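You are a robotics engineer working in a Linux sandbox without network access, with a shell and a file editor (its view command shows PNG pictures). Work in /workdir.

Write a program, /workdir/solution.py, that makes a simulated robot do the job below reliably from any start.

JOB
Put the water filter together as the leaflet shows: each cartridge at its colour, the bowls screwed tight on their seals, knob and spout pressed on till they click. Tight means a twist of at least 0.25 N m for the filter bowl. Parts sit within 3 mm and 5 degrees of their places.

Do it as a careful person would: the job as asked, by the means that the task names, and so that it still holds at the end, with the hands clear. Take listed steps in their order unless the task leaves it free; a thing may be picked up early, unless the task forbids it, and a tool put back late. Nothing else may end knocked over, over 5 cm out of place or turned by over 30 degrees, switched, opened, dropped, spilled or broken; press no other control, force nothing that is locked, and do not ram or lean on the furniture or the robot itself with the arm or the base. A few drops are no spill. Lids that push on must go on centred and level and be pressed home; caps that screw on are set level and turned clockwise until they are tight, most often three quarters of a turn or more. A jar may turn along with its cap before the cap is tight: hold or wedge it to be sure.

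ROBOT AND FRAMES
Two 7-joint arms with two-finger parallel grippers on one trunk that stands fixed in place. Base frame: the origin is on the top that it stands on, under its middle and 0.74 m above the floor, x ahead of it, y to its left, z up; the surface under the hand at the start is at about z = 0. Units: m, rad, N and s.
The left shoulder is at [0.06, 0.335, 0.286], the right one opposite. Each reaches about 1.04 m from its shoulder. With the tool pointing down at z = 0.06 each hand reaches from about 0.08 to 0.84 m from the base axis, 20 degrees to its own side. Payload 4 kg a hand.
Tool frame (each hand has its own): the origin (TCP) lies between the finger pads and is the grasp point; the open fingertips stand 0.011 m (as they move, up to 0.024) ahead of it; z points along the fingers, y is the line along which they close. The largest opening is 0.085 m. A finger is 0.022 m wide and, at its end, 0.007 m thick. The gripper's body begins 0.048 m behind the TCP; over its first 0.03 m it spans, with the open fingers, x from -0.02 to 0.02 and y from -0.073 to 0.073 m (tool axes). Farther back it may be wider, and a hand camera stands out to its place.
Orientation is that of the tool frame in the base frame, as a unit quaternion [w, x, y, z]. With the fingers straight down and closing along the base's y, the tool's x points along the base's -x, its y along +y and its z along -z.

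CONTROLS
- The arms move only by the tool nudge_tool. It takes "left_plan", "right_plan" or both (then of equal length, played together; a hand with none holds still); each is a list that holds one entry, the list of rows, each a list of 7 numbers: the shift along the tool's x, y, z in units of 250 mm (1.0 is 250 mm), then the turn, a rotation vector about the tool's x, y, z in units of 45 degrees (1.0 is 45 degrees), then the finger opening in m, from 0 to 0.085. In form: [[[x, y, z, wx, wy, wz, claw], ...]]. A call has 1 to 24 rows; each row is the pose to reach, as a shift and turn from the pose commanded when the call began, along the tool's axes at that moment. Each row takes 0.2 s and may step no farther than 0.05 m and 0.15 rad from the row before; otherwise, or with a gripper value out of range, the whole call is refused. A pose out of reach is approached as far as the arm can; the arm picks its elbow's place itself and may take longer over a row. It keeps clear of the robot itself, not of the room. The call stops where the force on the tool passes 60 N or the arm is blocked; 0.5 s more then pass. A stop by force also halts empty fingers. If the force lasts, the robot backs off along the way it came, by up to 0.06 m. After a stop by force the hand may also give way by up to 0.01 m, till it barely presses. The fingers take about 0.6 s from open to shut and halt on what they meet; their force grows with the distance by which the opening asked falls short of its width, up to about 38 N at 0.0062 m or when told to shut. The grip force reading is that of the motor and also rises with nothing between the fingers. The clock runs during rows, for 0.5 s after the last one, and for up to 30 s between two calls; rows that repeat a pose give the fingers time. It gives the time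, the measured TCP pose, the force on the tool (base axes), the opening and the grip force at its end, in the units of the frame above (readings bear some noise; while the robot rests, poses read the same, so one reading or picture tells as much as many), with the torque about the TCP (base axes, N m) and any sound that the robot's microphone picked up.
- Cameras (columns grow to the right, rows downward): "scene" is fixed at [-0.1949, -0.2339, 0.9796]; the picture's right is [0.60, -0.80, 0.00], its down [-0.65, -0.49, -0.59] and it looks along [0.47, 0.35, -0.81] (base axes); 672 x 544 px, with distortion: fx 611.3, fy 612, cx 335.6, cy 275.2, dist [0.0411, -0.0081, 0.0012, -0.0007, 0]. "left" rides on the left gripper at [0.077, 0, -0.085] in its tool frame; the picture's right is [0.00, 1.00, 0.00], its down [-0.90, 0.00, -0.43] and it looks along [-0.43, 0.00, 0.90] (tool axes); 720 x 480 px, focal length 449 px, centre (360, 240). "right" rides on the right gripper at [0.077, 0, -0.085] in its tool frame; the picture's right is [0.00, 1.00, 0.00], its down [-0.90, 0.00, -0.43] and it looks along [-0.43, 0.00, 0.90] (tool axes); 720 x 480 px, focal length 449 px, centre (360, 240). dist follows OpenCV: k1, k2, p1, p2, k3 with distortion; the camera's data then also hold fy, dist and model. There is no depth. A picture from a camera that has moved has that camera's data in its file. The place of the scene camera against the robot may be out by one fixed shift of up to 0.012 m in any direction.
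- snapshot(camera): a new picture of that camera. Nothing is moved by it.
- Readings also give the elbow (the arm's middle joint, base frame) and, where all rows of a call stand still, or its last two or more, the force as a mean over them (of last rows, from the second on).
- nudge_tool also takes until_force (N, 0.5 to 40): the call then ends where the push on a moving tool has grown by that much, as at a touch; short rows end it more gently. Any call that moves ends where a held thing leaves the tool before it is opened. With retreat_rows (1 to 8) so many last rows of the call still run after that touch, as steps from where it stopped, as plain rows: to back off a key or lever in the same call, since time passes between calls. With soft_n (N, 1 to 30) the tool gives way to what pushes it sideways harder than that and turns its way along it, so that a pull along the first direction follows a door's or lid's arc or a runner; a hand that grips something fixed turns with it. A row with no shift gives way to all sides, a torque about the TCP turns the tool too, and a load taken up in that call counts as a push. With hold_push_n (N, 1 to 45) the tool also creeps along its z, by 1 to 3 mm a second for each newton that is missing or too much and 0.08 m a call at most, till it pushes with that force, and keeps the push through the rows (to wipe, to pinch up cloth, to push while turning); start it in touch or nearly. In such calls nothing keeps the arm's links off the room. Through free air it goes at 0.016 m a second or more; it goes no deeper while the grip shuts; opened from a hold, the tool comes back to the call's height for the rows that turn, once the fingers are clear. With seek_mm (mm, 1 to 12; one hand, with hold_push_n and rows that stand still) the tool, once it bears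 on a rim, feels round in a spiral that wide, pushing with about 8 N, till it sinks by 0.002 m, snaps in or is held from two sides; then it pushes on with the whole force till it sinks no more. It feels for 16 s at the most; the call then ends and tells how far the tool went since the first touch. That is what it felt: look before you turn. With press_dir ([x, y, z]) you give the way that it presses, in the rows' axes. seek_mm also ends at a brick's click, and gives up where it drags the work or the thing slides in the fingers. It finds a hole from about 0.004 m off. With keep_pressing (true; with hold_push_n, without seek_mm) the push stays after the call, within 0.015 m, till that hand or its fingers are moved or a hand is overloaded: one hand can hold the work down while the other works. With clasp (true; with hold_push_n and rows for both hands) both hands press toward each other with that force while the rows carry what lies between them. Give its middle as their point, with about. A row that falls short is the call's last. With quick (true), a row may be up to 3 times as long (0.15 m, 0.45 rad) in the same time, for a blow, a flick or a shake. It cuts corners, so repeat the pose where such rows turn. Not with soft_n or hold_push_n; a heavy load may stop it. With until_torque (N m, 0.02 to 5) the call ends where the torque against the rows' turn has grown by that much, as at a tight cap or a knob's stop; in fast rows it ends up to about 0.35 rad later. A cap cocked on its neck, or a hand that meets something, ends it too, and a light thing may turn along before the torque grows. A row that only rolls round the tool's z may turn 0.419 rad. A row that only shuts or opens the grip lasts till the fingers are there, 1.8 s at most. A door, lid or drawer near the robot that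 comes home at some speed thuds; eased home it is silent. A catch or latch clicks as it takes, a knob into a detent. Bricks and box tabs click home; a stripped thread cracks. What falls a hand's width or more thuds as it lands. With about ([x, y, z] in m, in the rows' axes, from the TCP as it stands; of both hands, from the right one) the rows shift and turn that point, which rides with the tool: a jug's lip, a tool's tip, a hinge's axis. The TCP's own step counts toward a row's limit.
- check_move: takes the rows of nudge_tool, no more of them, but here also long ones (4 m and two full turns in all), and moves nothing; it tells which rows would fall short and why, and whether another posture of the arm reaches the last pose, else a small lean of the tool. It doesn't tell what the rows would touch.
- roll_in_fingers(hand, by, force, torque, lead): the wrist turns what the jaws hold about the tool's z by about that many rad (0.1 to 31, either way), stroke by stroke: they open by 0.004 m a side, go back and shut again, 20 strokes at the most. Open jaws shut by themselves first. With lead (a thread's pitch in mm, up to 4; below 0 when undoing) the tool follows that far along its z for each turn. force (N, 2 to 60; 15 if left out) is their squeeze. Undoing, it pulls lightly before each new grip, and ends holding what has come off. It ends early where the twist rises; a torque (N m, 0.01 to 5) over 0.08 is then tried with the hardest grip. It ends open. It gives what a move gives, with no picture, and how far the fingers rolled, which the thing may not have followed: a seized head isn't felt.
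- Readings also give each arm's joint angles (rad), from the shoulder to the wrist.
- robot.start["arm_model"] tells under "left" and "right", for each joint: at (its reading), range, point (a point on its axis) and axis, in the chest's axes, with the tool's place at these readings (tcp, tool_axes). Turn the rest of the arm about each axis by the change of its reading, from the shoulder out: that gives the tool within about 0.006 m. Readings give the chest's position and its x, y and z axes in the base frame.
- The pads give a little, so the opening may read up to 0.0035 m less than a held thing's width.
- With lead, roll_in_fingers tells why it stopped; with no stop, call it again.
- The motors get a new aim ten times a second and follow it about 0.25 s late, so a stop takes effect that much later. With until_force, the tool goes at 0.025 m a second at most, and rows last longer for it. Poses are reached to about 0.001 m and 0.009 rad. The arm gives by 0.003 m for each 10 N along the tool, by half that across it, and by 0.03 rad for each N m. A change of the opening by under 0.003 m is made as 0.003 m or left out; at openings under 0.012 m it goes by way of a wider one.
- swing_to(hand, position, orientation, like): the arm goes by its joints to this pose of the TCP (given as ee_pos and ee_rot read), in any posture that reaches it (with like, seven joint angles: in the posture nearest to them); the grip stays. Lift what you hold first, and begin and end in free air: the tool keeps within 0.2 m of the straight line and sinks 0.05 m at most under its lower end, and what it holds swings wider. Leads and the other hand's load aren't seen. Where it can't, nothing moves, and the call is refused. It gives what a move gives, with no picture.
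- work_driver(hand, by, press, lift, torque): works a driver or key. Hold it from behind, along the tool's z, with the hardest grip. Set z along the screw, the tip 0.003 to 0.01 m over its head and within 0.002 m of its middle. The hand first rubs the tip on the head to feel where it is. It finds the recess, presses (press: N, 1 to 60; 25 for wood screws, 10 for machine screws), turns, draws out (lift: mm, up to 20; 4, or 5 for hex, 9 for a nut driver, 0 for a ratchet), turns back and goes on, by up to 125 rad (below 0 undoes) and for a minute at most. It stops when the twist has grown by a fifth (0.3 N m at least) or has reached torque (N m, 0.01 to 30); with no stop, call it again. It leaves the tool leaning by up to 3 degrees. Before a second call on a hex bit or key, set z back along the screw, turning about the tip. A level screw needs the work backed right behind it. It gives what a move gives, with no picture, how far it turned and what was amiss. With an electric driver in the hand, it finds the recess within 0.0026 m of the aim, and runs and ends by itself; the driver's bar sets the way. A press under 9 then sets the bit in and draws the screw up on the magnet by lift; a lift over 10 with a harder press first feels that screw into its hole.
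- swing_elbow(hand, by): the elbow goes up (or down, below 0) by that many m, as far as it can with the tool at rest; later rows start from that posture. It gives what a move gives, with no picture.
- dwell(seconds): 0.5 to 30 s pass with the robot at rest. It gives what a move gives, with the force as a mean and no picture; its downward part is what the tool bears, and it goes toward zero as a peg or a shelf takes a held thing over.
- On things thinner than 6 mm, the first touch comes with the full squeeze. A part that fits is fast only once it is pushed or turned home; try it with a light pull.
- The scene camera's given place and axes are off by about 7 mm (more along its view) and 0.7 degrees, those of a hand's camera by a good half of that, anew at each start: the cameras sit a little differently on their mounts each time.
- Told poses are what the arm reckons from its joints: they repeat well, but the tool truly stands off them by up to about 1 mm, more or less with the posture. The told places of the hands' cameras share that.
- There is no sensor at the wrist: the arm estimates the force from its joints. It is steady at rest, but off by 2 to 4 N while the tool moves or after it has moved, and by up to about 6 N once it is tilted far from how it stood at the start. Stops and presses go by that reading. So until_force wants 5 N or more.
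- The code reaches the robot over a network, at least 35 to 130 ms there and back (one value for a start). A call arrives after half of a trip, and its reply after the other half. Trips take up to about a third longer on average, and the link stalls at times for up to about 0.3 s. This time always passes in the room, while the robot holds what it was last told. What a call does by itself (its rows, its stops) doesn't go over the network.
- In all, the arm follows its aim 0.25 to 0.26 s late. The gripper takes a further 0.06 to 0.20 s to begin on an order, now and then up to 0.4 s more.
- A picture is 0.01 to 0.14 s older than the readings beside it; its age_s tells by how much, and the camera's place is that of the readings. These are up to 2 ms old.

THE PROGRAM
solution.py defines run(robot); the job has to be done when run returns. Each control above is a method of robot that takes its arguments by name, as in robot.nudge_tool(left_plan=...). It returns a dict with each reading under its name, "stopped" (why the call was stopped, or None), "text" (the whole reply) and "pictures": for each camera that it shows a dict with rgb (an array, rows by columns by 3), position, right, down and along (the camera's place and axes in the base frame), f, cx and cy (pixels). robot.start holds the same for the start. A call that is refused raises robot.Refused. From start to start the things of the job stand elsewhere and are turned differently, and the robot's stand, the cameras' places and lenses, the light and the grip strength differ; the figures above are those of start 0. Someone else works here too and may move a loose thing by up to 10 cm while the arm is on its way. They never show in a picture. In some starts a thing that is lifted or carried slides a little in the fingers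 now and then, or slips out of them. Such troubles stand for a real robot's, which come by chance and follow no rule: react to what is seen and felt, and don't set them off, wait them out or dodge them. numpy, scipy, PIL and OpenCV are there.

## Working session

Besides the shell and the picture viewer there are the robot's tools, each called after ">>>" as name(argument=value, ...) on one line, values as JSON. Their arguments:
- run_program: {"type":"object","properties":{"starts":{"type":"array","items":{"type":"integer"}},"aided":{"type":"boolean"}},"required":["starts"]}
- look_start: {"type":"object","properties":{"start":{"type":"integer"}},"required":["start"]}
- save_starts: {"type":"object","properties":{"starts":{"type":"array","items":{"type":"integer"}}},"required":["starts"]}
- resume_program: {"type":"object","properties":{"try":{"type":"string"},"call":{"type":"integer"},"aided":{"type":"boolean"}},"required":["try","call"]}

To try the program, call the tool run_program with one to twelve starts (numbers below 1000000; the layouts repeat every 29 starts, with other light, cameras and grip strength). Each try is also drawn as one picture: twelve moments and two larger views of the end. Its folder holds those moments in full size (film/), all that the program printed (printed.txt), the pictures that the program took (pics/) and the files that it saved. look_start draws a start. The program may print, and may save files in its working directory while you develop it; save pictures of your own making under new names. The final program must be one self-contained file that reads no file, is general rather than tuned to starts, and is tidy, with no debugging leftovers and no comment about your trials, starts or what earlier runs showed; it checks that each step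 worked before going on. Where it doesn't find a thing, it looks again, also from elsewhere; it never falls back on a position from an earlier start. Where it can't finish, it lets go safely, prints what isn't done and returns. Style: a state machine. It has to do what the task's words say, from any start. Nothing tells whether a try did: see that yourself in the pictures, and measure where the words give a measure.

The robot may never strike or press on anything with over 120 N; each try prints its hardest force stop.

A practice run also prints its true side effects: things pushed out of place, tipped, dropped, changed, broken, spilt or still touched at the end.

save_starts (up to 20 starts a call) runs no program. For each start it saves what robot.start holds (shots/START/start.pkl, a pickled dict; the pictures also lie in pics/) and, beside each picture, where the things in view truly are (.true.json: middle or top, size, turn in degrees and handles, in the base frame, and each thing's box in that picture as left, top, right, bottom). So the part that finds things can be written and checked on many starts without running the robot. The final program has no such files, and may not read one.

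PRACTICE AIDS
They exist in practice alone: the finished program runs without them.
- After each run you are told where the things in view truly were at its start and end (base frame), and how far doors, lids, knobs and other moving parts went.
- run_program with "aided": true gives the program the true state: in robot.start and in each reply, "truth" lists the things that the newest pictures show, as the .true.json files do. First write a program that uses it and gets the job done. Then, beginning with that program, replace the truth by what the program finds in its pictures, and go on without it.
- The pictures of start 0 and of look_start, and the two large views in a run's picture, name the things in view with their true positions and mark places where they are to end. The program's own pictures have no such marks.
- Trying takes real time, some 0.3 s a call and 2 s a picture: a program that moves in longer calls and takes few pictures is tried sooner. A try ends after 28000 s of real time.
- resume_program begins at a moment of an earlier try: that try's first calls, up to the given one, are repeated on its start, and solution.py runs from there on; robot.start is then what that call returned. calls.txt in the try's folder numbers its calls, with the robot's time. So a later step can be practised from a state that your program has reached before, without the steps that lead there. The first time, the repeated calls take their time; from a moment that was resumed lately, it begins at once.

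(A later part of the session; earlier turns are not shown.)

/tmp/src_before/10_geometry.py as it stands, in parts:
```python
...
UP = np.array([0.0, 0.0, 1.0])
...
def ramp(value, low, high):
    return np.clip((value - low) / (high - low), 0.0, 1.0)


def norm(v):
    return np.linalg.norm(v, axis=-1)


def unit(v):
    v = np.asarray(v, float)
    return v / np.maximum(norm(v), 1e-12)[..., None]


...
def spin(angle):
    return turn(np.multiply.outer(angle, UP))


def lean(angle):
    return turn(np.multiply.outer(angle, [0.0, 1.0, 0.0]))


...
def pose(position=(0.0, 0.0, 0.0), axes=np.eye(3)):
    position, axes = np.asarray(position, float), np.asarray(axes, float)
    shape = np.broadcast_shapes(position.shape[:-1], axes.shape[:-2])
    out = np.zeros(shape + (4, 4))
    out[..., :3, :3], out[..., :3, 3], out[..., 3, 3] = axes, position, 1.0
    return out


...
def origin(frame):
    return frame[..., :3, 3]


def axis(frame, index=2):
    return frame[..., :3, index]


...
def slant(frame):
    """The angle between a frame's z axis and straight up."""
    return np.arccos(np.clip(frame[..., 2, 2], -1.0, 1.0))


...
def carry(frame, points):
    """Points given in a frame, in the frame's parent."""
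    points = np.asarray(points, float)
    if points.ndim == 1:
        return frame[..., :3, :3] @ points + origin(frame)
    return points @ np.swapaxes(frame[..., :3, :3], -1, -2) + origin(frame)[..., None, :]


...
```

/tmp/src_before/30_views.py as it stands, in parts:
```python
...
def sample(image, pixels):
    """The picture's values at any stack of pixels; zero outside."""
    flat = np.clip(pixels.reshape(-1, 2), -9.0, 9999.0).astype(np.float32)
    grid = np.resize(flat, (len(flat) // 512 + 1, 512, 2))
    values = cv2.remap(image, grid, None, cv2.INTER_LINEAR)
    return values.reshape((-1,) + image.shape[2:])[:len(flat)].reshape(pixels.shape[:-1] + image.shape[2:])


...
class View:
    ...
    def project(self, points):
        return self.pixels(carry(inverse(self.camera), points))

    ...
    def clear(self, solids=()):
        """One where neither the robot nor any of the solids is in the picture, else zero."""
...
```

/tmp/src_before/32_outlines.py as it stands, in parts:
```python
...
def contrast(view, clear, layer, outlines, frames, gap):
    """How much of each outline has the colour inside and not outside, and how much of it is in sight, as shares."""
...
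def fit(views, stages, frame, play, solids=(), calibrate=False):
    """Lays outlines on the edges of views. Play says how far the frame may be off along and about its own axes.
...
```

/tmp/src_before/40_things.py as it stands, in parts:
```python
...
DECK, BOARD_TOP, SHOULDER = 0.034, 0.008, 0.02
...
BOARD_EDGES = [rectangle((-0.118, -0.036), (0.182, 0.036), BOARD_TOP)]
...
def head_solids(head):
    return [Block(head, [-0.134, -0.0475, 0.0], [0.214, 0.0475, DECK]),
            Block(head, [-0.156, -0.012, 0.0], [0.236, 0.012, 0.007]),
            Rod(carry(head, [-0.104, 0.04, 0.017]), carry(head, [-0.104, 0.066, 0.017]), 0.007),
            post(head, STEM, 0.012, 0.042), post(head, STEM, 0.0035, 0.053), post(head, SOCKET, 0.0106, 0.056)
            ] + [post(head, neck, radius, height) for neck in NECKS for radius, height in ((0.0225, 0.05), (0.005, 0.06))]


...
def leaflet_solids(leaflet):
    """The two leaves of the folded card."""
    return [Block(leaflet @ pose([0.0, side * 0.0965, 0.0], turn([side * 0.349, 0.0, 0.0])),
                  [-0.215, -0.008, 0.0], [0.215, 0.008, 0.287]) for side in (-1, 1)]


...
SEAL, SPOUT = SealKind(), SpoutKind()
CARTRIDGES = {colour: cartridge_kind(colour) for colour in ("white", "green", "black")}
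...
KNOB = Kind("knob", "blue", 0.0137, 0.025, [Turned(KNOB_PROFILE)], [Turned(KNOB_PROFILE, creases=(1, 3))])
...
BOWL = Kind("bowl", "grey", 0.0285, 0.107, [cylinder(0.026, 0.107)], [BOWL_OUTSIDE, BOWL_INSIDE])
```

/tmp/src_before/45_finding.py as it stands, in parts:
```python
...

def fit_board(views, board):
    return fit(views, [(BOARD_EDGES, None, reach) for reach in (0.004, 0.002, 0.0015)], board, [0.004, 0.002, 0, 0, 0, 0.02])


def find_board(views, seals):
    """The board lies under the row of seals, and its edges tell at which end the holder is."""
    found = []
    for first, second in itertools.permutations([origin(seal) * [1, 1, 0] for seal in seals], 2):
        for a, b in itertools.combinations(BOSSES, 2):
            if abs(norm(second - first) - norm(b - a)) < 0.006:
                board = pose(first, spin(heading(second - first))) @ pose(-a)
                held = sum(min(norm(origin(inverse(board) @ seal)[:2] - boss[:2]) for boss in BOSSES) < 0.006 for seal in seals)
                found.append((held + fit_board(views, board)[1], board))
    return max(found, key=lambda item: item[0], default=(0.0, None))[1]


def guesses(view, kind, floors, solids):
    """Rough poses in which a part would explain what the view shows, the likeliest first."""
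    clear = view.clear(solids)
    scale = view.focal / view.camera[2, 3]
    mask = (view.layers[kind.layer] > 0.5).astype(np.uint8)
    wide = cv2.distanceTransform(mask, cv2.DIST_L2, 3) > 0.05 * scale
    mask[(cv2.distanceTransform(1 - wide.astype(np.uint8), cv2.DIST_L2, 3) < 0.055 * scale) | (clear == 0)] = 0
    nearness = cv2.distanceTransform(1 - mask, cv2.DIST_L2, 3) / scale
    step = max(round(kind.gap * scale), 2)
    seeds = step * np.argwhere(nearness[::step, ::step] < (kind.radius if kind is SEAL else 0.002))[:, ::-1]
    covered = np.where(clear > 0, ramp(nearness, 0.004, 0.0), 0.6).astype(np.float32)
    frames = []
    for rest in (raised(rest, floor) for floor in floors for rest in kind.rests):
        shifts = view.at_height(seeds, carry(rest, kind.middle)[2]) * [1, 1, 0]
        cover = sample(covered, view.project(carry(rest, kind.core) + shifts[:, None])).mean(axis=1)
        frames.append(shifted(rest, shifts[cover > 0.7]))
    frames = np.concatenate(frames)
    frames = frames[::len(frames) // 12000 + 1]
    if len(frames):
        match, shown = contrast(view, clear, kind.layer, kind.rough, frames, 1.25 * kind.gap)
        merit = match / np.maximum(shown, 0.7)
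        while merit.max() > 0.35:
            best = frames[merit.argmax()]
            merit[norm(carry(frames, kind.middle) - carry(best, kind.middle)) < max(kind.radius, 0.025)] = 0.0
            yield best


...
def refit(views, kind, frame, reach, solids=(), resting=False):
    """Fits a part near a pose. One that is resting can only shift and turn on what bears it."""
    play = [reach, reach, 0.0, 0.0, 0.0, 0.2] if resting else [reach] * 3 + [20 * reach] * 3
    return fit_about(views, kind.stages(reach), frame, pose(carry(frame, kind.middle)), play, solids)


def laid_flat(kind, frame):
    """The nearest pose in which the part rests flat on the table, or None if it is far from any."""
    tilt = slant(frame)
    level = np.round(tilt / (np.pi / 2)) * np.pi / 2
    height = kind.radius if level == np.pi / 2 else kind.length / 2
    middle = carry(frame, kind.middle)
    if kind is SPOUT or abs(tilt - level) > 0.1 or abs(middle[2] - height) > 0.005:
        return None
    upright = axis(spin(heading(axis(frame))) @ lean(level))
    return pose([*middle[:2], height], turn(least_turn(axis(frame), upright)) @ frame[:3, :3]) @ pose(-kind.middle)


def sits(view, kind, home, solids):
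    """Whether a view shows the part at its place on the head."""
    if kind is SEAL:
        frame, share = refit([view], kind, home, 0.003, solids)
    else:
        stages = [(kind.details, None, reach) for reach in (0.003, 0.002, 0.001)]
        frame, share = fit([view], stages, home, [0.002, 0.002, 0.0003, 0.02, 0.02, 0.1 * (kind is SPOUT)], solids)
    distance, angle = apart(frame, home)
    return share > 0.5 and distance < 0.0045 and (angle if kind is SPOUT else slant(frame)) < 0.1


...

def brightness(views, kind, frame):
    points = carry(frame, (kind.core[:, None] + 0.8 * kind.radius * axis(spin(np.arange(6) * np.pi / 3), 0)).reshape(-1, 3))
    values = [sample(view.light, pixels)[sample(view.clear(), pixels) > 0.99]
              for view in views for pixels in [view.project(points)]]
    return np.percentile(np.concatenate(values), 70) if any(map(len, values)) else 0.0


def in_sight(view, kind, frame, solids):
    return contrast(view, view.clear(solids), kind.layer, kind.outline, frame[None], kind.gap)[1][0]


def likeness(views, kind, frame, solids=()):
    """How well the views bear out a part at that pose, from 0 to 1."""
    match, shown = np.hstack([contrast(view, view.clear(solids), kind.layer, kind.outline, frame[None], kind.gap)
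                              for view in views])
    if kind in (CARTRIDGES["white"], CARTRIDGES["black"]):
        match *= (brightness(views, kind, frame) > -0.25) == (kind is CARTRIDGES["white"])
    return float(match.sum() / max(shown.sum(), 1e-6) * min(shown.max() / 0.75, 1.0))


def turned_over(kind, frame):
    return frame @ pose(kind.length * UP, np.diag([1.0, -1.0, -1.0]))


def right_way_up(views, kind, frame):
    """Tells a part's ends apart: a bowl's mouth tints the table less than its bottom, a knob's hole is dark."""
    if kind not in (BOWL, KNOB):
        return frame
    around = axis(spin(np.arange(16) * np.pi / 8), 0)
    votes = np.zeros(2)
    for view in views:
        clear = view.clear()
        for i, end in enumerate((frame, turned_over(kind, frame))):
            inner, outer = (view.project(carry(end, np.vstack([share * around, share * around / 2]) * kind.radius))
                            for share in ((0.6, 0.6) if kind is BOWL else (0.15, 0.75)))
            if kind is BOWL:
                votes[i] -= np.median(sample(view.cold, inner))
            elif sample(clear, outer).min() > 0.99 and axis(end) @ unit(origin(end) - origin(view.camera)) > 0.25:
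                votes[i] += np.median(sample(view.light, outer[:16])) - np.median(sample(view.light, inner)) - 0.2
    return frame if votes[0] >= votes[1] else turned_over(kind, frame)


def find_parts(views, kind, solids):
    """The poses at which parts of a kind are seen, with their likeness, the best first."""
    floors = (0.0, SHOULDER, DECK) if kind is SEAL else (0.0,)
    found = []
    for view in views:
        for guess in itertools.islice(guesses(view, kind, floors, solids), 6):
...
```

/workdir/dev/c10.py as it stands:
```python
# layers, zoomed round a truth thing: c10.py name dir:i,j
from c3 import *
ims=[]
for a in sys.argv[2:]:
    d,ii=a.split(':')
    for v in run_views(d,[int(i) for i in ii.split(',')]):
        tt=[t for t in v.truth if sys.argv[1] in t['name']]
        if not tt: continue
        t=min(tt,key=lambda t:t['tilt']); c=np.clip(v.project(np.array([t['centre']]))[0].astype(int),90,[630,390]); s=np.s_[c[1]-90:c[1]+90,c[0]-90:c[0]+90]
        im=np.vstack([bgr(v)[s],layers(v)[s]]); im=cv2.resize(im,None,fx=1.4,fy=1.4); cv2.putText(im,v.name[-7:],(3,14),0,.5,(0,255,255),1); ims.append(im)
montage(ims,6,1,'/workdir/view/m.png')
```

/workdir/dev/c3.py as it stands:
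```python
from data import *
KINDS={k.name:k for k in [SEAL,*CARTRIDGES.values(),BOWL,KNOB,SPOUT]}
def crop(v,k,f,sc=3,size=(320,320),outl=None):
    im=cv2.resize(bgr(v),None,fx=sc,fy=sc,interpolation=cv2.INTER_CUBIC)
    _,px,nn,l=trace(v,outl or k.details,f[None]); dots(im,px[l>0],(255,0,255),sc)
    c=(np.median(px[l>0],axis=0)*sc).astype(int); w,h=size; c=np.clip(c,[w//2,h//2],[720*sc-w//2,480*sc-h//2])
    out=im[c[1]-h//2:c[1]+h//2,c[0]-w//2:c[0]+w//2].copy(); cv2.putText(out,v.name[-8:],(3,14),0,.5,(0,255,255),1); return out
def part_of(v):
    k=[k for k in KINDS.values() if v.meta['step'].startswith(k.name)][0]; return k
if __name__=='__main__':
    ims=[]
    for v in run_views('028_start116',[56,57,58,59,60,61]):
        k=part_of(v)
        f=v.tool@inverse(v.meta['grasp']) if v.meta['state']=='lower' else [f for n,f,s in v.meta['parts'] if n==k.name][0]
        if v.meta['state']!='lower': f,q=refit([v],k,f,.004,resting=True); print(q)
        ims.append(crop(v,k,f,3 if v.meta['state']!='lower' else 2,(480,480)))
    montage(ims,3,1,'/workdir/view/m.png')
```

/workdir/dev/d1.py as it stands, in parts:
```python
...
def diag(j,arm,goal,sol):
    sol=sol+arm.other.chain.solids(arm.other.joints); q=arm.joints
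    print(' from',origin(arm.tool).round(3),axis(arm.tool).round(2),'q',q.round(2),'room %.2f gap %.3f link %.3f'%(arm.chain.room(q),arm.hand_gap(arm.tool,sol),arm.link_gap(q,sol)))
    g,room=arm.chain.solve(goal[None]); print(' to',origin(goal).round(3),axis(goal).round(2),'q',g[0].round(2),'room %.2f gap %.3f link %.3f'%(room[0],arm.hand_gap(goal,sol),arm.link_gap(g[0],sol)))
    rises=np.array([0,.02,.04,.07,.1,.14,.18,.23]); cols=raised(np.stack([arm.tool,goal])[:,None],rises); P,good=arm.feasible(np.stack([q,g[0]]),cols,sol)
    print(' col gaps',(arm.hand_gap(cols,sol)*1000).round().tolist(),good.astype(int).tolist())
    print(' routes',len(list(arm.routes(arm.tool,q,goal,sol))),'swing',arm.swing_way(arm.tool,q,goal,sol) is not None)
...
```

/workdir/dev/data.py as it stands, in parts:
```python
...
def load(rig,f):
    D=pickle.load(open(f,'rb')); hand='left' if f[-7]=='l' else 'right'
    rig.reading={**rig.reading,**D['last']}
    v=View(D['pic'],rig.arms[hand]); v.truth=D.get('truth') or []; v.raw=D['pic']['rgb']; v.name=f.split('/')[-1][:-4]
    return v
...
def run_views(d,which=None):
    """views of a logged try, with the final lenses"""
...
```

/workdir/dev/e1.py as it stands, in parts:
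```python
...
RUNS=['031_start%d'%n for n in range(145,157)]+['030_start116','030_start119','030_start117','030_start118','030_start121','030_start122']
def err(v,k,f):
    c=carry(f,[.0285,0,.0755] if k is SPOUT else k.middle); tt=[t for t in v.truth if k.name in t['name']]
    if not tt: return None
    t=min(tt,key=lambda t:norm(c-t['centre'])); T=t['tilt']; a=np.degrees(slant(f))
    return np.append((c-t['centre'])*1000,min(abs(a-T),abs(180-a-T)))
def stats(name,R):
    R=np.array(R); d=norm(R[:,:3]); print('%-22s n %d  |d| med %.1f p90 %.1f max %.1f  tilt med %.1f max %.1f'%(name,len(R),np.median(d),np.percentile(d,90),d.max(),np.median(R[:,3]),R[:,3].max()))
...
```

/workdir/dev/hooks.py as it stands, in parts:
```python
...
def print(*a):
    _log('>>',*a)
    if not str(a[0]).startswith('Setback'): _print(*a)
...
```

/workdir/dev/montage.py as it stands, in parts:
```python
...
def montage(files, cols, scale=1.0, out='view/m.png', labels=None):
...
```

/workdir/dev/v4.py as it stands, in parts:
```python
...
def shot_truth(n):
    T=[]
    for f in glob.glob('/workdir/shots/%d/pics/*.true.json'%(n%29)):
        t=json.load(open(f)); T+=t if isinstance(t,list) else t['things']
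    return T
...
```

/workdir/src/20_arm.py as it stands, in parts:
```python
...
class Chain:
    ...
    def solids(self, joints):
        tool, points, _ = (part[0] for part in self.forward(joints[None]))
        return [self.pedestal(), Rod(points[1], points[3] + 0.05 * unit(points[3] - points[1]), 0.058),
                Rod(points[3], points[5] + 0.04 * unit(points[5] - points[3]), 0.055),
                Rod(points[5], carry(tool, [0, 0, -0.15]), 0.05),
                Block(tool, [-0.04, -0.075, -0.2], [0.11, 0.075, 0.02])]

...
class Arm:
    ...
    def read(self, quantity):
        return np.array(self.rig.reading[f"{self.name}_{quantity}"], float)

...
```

```bash
cd /workdir && python - <<'E'
p='src/45_finding.py'; s=open(p).read()
def rep(a,b):
    global s
    assert s.count(a)==1,(s.count(a),a); s=s.replace(a,b)
def cut(a,b,new):
    global s
    i=s.index(a); j=s.index(b,i) if b else len(s); s=s[:i]+new+s[j:]
cut("def fit_board(","def find_board(",'''def fit_board(views, board, solids=(), reach=0.004):
    stages = [(BOARD_EDGES, "bright", wide) for wide in (reach, reach / 2) if wide > 0.004]
    stages += [(BOARD_EDGES, None, close) for close in (0.004, 0.002, 0.0015)]
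    return fit(views, stages, board, [reach, reach / 2, 0.0, 0.0, 0.0, 5 * reach], solids)


''')
rep("cover > 0.7","cover > 0.55")
rep("while merit.max() > 0.35:","while merit.max() > 0.3:")
cut("def laid_flat(","def sits(","")
cut("def brightness(",None,'''def in_sight(view, kind, frame, solids):
    return contrast(view, view.clear(solids), kind.layer, kind.outline, frame[None], kind.gap)[1][0]


def likeness(views, kind, frame, solids):
    """How much of a part's outline at that pose has its colour inside and not outside, from 0 to 1."""
    match, shown = np.hstack([contrast(view, view.clear(solids), kind.layer, kind.outline, frame[None], kind.gap)
                              for view in views])
    return float(match.sum() / max(shown.sum(), 1e-6) * min(shown.max() / 0.75, 1.0))


def right_shade(views, kind, frame, solids):
    """One if a white or black cartridge's side looks as it should, nil if not, and between if no view shows it."""
    if kind not in (CARTRIDGES["white"], CARTRIDGES["black"]):
        return 1.0
    around = axis(spin(np.arange(16) * np.pi / 8), 0)
    points, values = carry(frame, kind.core[1:4, None] + kind.radius * around), []
    for view in views:
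        pixels = view.project(points)
        facing = np.sum(around @ frame[:3, :3].T * unit(origin(view.camera) - points), axis=-1) > 0.2
        values += list(sample(view.light, pixels)[facing & (sample(view.clear(solids), pixels) > 0.99)])
    return float((np.median(values) > -0.45) == (kind is CARTRIDGES["white"])) if values else 0.65


def turned_over(kind, frame):
    return frame @ pose(kind.length * UP, np.diag([1.0, -1.0, -1.0]))


def hollowness(views, frame):
    """Above nil if the end of a knob at that frame shows a dark hole, below if it is plain, nil if it is hidden."""
    around, votes = KNOB.radius * axis(spin(np.arange(16) * np.pi / 8), 0), []
    for view in views:
        inner, outer = (view.project(carry(frame, share * around)) for share in (0.12, 0.75))
        if sample(view.clear(), outer).min() > 0.99 and axis(frame) @ unit(origin(frame) - origin(view.camera)) > 0.25:
            votes.append(np.median(sample(view.light, outer)) - np.median(sample(view.light, inner)) - 0.2)
    return float(np.clip(np.mean(votes), -0.2, 0.2)) if votes else 0.0


def appraise(views, kind, frame, solids, resting=True):
    """Fits a part near a pose; returns how well the views bear it out, from 0 to 1, and its frame."""
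    views = [view for view in views if in_sight(view, kind, frame, solids) > 0.3]
    if not views:
        return 0.0, frame
    frame, share = refit(views, kind, frame, 0.007, solids, resting and kind is not SEAL)
    merit = (share + likeness(views, kind, frame, solids)) / 2
    if kind is KNOB:
        merit += 0.25 * (hollowness(views, frame) - hollowness(views, turned_over(kind, frame)))
    return merit * right_shade(views, kind, frame, solids), frame


def candidates(views, kind, starts, solids):
    """The appraisals of a part at rough poses, either way round where its ends differ, the best first."""
    found, tried = [], []
    for start in starts:
        middle = carry(start, kind.middle)
        if all(norm(middle - carry(other, kind.middle)) > 0.004 or abs(axis(start) @ axis(other)) < 0.98 for other in tried):
            ends = [start, turned_over(kind, start)] if kind in (BOWL, KNOB) else [start]
            found += [appraise(views, kind, end, solids) for end in ends]
            tried += [start, found[-1][1]]
    return sorted(found, key=lambda item: -item[0])


def rough_poses(views, kind, solids):
    floors = (0.0, SHOULDER, DECK) if kind is SEAL else (0.0,)
    return [guess for view in views for guess in itertools.islice(guesses(view, kind, floors, solids), 6)]


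def measure(views, kind, frame, solids):
    """The merit and the pose of a part near a frame, and whether the views leave no doubt which way round it is."""
    near = [guess for guess in rough_poses(views, kind, solids)
            if norm(carry(guess, kind.middle) - carry(frame, kind.middle)) < 0.02 + kind.length / 4]
    found = candidates(views, kind, [frame] + near, solids)
    merit, frame = found[0]
    sure = kind not in (BOWL, KNOB) or all(rival < merit - 0.04 for rival, other in found if axis(other) @ axis(frame) < 0.8)
    leaning = appraise(views, kind, frame, solids, resting=False)
    return (*(leaning if leaning[0] > merit + 0.12 else found[0]), sure)
''')
open(p,'w').write(s)
E
cat > dev/e3.py <<'E'
# detection in the first views
from c3 import *
from v4 import shot_truth
R={}
for d in sys.argv[1].split(','):
    d=glob.glob('/workdir/runs/'+d)[0].split('/')[-1]
    M=pickle.load(open('/workdir/runs/%s/meta.pkl'%d,'rb')); x=M[min(len(M)-1,16)]
    vs=list(run_views(d,lambda x:x['state'] in('survey','take_stock')))
    S=head_solids(x['heads']['left'])+leaflet_solids(x['leaflet'])
    T={(t['name'],tuple(np.round(t['centre'],2))):t for t in shot_truth(int(d[9:]))+sum([v.truth for v in vs],[])}.values()
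    out=d[9:]; t0=time.time()
    for k in [SEAL,*CARTRIDGES.values(),BOWL,KNOB]:
        SS=leaflet_solids(x['leaflet']) if k is SEAL else S
        tt=[t for t in T if k.name in t['name']]; F=candidates(vs,k,rough_poses(vs,k,SS),SS); out+=' |'+k.name[:4]+'%d'%len(F); got=[]
        for m,f in F:
            c=carry(f,k.middle)
            if m>.42 and all(norm(c-g)>k.radius*2 for g in got):
                e=min(norm(c-t['centre']) for t in tt); got.append(c); out+=' %d'%(m*100)+('' if e<.005 else ':%d'%(e*1000))
                if m>.6 and k is not SEAL: S=S+k.solids(f)
    print(out,'t%d'%(time.time()-t0),flush=True)
E
cd dev; (python e3.py 031_start145,031_start146,031_start147,031_start148,031_start149,031_start150,030_start116 > /tmp/a.txt &  python e3.py 031_start151,031_start152,031_start153,031_start154,031_start155,031_start156,030_start122 > /tmp/b.txt; wait); cat /tmp/a.txt /tmp/b.txt
```

```text
145 |seal13 85 82 78 |whit34 89 53:658 47:569 45:760 |gree4 85 |blac33 78 |bowl36 75 74 65 |knob4 93 t45
146 |seal11 88 88 87 |whit36 80 57:991 52:137 52:633 49:575 45:531 45:47 |gree10 83 42:51 |blac30 82 42:517 |bowl40 87 80 67:6 55:385 44:260 |knob14 90 64:623 62:490 61:556 49:665 t42
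147 |seal15 88 87 86 |whit33 91 46:606 46:721 45:657 |gree12 84 |blac30 82 51:48 |bowl34 79 75 67 |knob8 93 t42
148 |seal11 87 85 84 |whit32 75 54:485 48:265 47:48 44:592 44:455 |gree6 81 |blac30 86 47:48 |bowl58 80:7 72 63 |knob6 61 t62
149 |seal12 87 85 81 |whit20 84 53:713 51:270 48:635 42:743 |gree14 78 |blac19 80 |bowl32 75 72 68 44:437 |knob12 94 44:674 t35
150 |seal9 81 79 75 |whit33 66 55:512 |gree4 87 |blac34 82 |bowl56 74 72 62 |knob14 80 t62
116 |seal11 90 89 88 |whit35 56 55:656 53:761 45:564 |gree4 85 |blac35 78 |bowl46 76 72 71 |knob8 97 t26
151 |seal14 89 87 84 |whit31 90 56:680 56:746 49:49 47:715 46:611 |gree10 88 47:57 |blac24 86 |bowl34 79 68 63 |knob12 72 61:536 58:589 t33
152 |seal12 75 72 70 |whit29 61 52:507 43:628 43:602 |gree3 79 |blac25 64 |bowl34 74 65 65 |knob16 70 t29
153 |seal16 90 89 87 |whit30 63 49:546 49:678 46:558 42:916 42:906 |gree9 88 |blac30 80 |bowl36 88 84 78 |knob14 97 60:774 53:730 50:668 t32
154 |seal11 92 91 89 |whit33 53:746 53:570 46:354 46:666 45:8 43:713 |gree4 94 |blac33 87 |bowl42 82 78 74 |knob8 97 t46
155 |seal12 83 77 71 |whit36 69 56:1094 51:316 49:752 48:552 45:46 42:648 |gree5 91 42:50 |blac36 71 49:48 |bowl66 77 77 74 45:66 |knob16 96 66:536 50:501 47:578 t70
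156 |seal13 93 92 88 |whit39 84 52:658 46:48 46:536 45:651 43:670 |gree8 80 |blac30 84 |bowl44 89 83 77 45:61 |knob4 95 t51
122 |seal13 91 91 86 |whit32 87 54:682 50:611 49:113 43:47 43:725 |gree9 83 44:48 |blac24 89 |bowl38 69 67 65 |knob10 96 54:548 t35
```

```bash
cd /workdir/dev && cat > e4.py <<'E'
from c3 import *
from v4 import shot_truth
ims=[]
for a in sys.argv[1:]:
    d,kn=a.split(':'); k=[q for q in KINDS.values() if q.name.startswith(kn)][0]
    M=pickle.load(open('/workdir/runs/%s/meta.pkl'%d,'rb')); x=M[min(len(M)-1,16)]
    vs=list(run_views(d,lambda x:x['state'] in('survey','take_stock')))
    S=head_solids(x['heads']['left'])+leaflet_solids(x['leaflet']); got=[]
    for m,f in candidates(vs,k,rough_poses(vs,k,S),S):
        c=carry(f,k.middle)
        if m>.44 and all(norm(c-g)>.04 for g in got) and len(got)<3:
            got.append(c); see=[v for v in vs if in_sight(v,k,f,S)>.3]; v=max(see,key=lambda v:likeness([v],k,f,S))
            im=crop(v,k,f,2,(300,300),k.outline); cv2.putText(im,'%d n%d L%d (%d,%d)'%(m*100,len(see),100*likeness(see,k,f,S),c[0]*100,c[1]*100),(3,290),0,.6,(0,255,255),2); ims.append(im)
montage(ims,6,.85,'/workdir/view/m.png')
E
python e4.py 031_start146:knob 031_start155:knob 031_start154:white 030_start116:white 031_start152:white 031_start151:white 031_start148:knob 031_start150:white
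```

```text
(no output)
```

View /workdir/view/m.png

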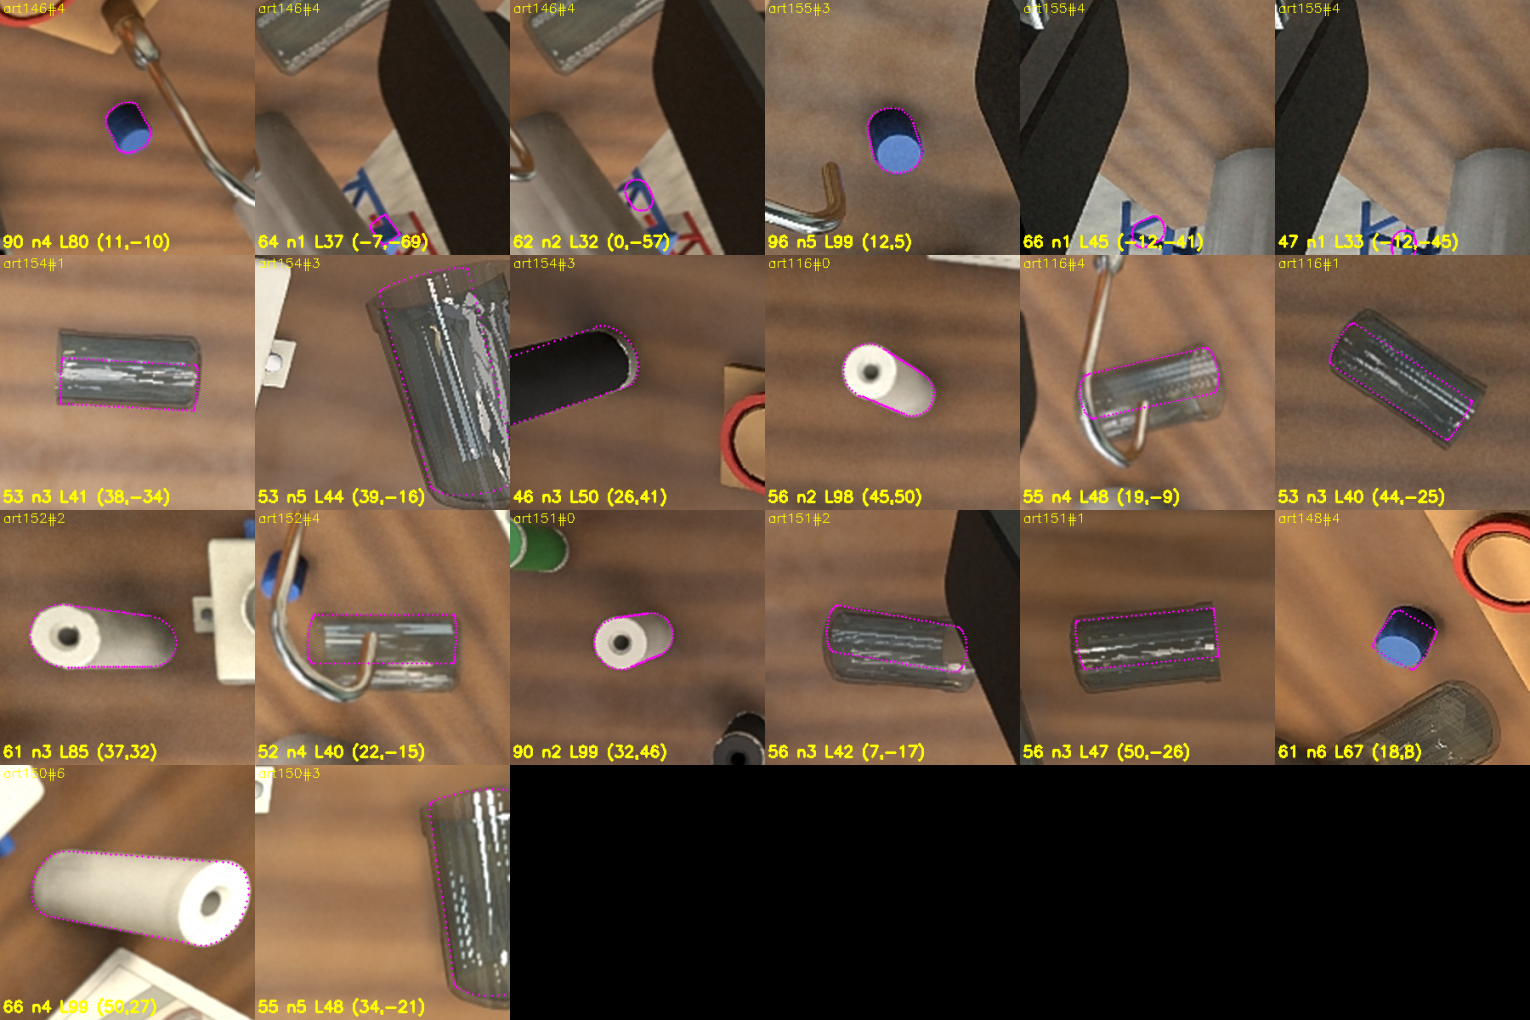

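```bash
cd /workdir/dev && python c10.py knob 031_start148:0,2,3,4,6 031_start151:0,2,3,75,76 031_start152:2,4 && python - <<'E'
from c3 import *
for v in run_views('031_start148',[3,4]):
    t=[t for t in v.truth if 'knob' in t['name']][0]; c=v.project(np.array([t['centre']]))[0].astype(int); print(t); print(v.raw[c[1]-20:c[1]+20:4,c[0]].tolist())
E
```

```text
{'name': 'tap knob', 'centre': [0.191, 0.088, 0.013], 'size': [0.028, 0.028, 0.025], 'yaw': 166.0, 'tilt': 0, 'foot_top_z': [0.0, 0.025]}
[[102, 83, 68], [20, 19, 26], [31, 30, 36], [33, 38, 55], [150, 167, 208], [140, 162, 207], [141, 163, 210], [137, 158, 206], [136, 158, 205], [134, 158, 205]]
{'name': 'tap knob', 'centre': [0.191, 0.088, 0.013], 'size': [0.028, 0.028, 0.025], 'yaw': 166.0, 'tilt': 0, 'foot_top_z': [0.0, 0.025]}
[[125, 90, 63], [28, 16, 19], [26, 29, 43], [31, 34, 48], [32, 42, 61], [42, 62, 98], [103, 140, 199], [99, 138, 197], [96, 136, 194], [99, 137, 196]]
```

View /workdir/view/m.png

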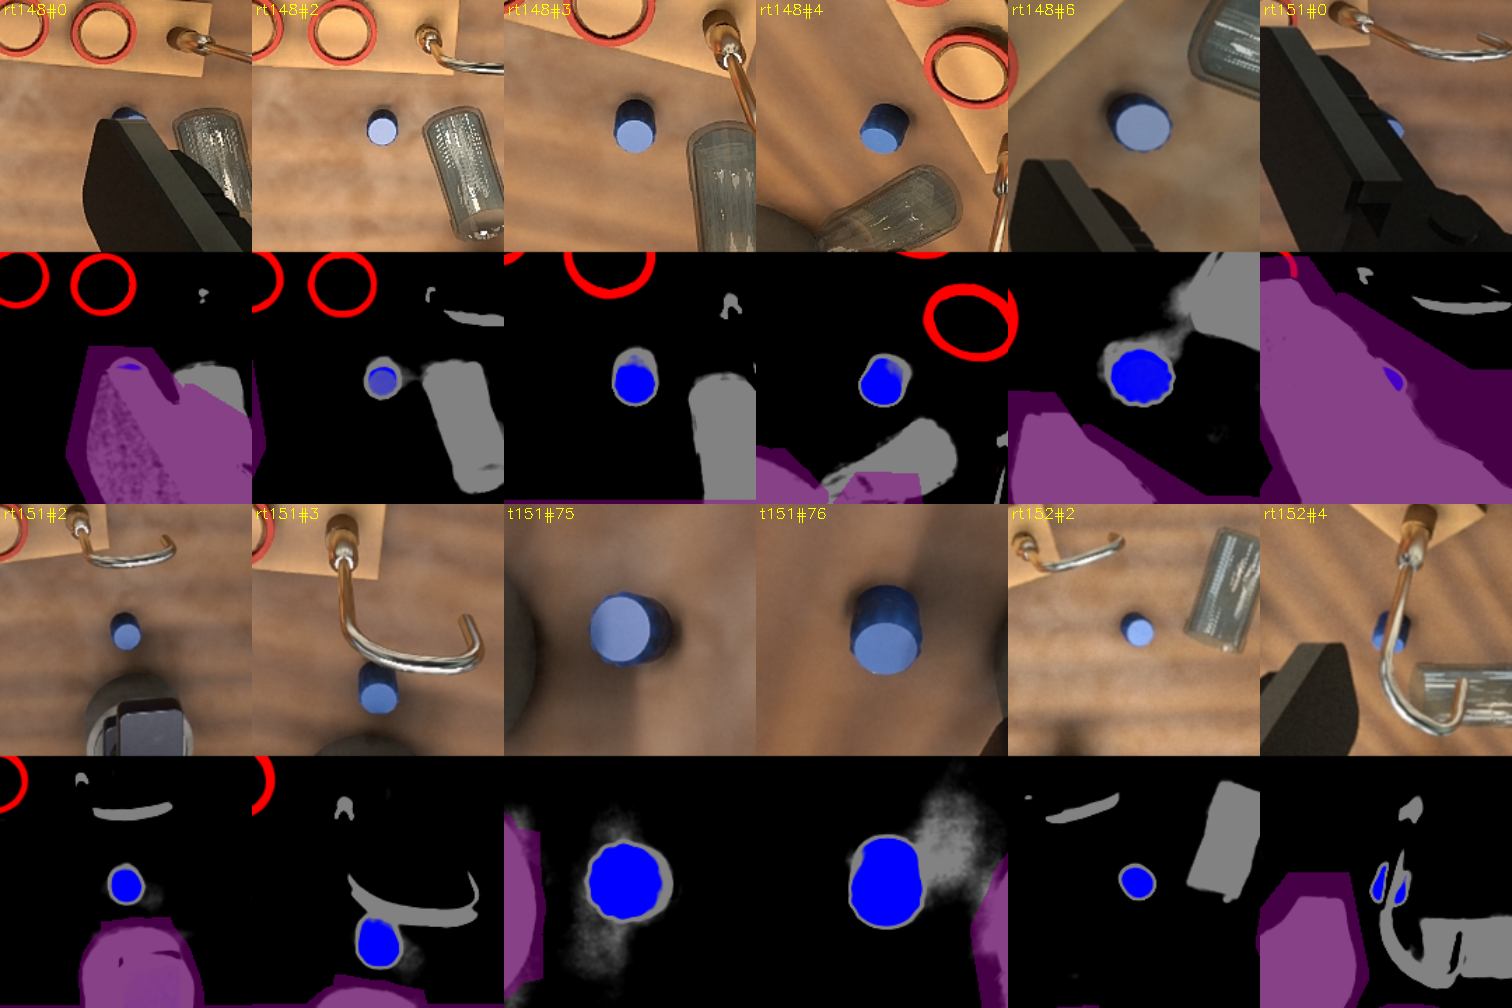

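```bash
cd /workdir && cat > dev/ed.py <<'E'
class F:
    def __init__(s,n): import glob; s.p=glob.glob('/workdir/src/%s*'%n)[0]; s.s=open(s.p).read()
    def rep(s,a,b):
        assert s.s.count(a)==1,(s.s.count(a),a); s.s=s.s.replace(a,b); return s
    def cut(s,a,b,new):
        assert s.s.count(a)==1,(s.s.count(a),a); i=s.s.index(a); j=s.s.index(b,i) if b else len(s.s); s.s=s.s[:i]+new+s.s[j:]; return s
    def save(s): open(s.p,'w').write(s.s)
E
cd dev && python - <<'E'
from ed import F
f=F('30')
f.rep('ramp(blue - red, 0.1, 0.35)','ramp(blue - red + neutral, 0.22, 0.45)').save()
f=F('45')
f.rep('''            merit[norm(carry(frames, kind.middle) - carry(best, kind.middle)) < max(kind.radius, 0.025)] = 0.0
''','''            near = norm(carry(frames, kind.middle) - carry(best, kind.middle)) < max(kind.radius, 0.025)
            merit[near & (np.abs(slant(frames) - slant(best)) < 1.0)] = 0.0
''')
f.rep("axis=-1) > 0.2\n","axis=-1) > 0.15\n")
f.rep('''    merit = (share + likeness(views, kind, frame, solids)) / 2
''','''    merit = share + (likeness(views, kind, frame, solids) - share) * (0.45 if kind in (BOWL, SPOUT) else 0.6)
''')
f.rep("floors, solids), 6)]","floors, solids), 8)]")
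f.save()
E
cat > e5.py <<'E'
# measure() on the examine pairs
from e1 import *
want=sys.argv[1]; R=[]
for d in RUNS[int(sys.argv[2])::2]:
    prev=None
    for v in run_views(d,lambda x:x['step'] and any(w in x['step'] for w in want.split(',')) and x['state']=='examine'):
        if prev is None or prev.index!=v.index-1: prev=v; continue
        vs=[prev,v]; prev=None; k=part_of(v); x=v.meta
        fs=[f for n,f,s in x['parts'] if n==k.name and f is not None and not s]
        f0=min(fs,key=lambda f:norm(v.project(carry(f,k.middle)[None])[0]-[360,180])); H=x['heads']['left']
        S=leaflet_solids(x['leaflet'])+([] if k is SEAL or k is SPOUT else head_solids(H))+[q for n,f,s in x['parts'] if f is not None and f is not f0 and 'seal' not in n for q in KINDS[n].solids(f)]
        t0=time.time(); m,f,sure=measure(vs,k,f0,S); e=err(v,k,f)
        if e is None: continue
        flip=''
        if k is BOWL:
            t=min([t for t in v.truth if 'bowl' in t['name']],key=lambda t:norm(carry(f,k.middle)-t['centre'])); flip='FLIP' if axis(spin(np.radians(t['yaw']-90))@lean(np.radians(t['tilt'])))@axis(f)<0 else ''
        R.append([*e,m,time.time()-t0])
        if m<.62 or not sure or flip or norm(e[:3])>2.5 or e[3]>3: print(v.name[4:],k.name[:5],'%.2f'%m,sure,flip,e.round(1),flush=True)
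R=np.array(R); stats(want,R); print('merit',np.percentile(R[:,4],[0,10,50]).round(2),'cpu',R[:,5].mean().round(1))
E
(python e5.py bowl,knob 0 > /tmp/a.txt &  python e5.py bowl,knob 1 > /tmp/b.txt; wait); cat /tmp/a.txt /tmp/b.txt
```

```text
start149#89 knob 1.00 False  [ 0.6  0.2 -1.7  1.2]
start151#60 bowl 0.73 False FLIP [-1.6 -0.2  0.5  0. ]
start116#36 bowl 0.89 True FLIP [-0.2 -0.1 -0.5  1. ]
start117#16 knob 0.98 True  [-2.6 -0.  -0.5  0. ]
bowl,knob              n 33  |d| med 1.3 p90 2.1 max 2.6  tilt med 0.0 max 1.2
merit [0.73 0.79 0.86] cpu 2.1
start146#55 bowl 0.73 False  [ 0.4 -0.5  0.5  0. ]
bowl,knob              n 15  |d| med 1.1 p90 1.5 max 1.6  tilt med 0.0 max 1.0
merit [0.73 0.78 0.86] cpu 3.1
```

```bash
cd /workdir/dev && (python e5.py cartridge,spout 0 > /tmp/a.txt; python e5.py seal 0 >> /tmp/a.txt &  python e5.py cartridge,spout 1 > /tmp/b.txt; wait); cat /tmp/a.txt /tmp/b.txt
```

```text
start145#83 spout 0.56 True  [-0.  -1.5 -2.4  0.3]
start147#89 spout 0.55 True  [-0.6 -2.3 -2.4  0.3]
start149#94 spout 0.56 True  [ 0.5 -1.  -2.4  0.3]
start153#40 white 0.61 True  [-1.1  0.9  0.   0. ]
start116#57 spout 0.56 True  [-1.3 -0.1 -2.4  0.3]
start117#21 spout 0.59 True  [-2.4 -1.  -2.4  0.3]
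start121#21 spout 0.58 True  [-0.2 -1.2 -2.4  0.3]
cartridge,spout        n 28  |d| med 0.9 p90 2.8 max 3.5  tilt med 0.0 max 0.3
merit [0.55 0.56 0.86] cpu 0.7
start147#22 seal 0.95 True  [-0.2 -1.1 -2.6  0.2]
start151#16 seal 0.95 True  [-0.4  0.9 -3.7  1.6]
start151#24 seal 0.94 True  [-0.4  0.7 -2.5  1.3]
start151#27 seal 0.95 True  [-0.4  0.1 -2.6  2.3]
start151#34 seal 0.93 True  [-0.3  0.6 -2.7  0.8]
start155#18 seal 0.95 True  [-2.  -0.7 -2.   0.8]
seal                   n 36  |d| med 1.5 p90 2.7 max 3.8  tilt med 1.0 max 2.6
merit [0.92 0.93 0.95] cpu 0.5
start146#72 spout 0.49 True  [ 0.7 -0.7 -2.4  0.3]
start154#78 spout 0.60 True  [-1.5 -0.9 -2.4  0.3]
start156#83 spout 0.55 True  [-0.4 -0.3 -2.4  0.3]
start156#90 spout 0.59 True  [ 2.3  0.5 -3.5  3. ]
start156#95 spout 0.55 True  [ 0.1  2.8 -0.5  1. ]
start118#16 spout 0.56 True  [-1.7 -1.  -2.4  0.3]
start122#18 spout 0.44 True  [-4.3 -1.2 -2.4  0.3]
cartridge,spout        n 17  |d| med 1.0 p90 3.5 max 5.1  tilt med 0.0 max 3.0
merit [0.44 0.53 0.8 ] cpu 1.0
```

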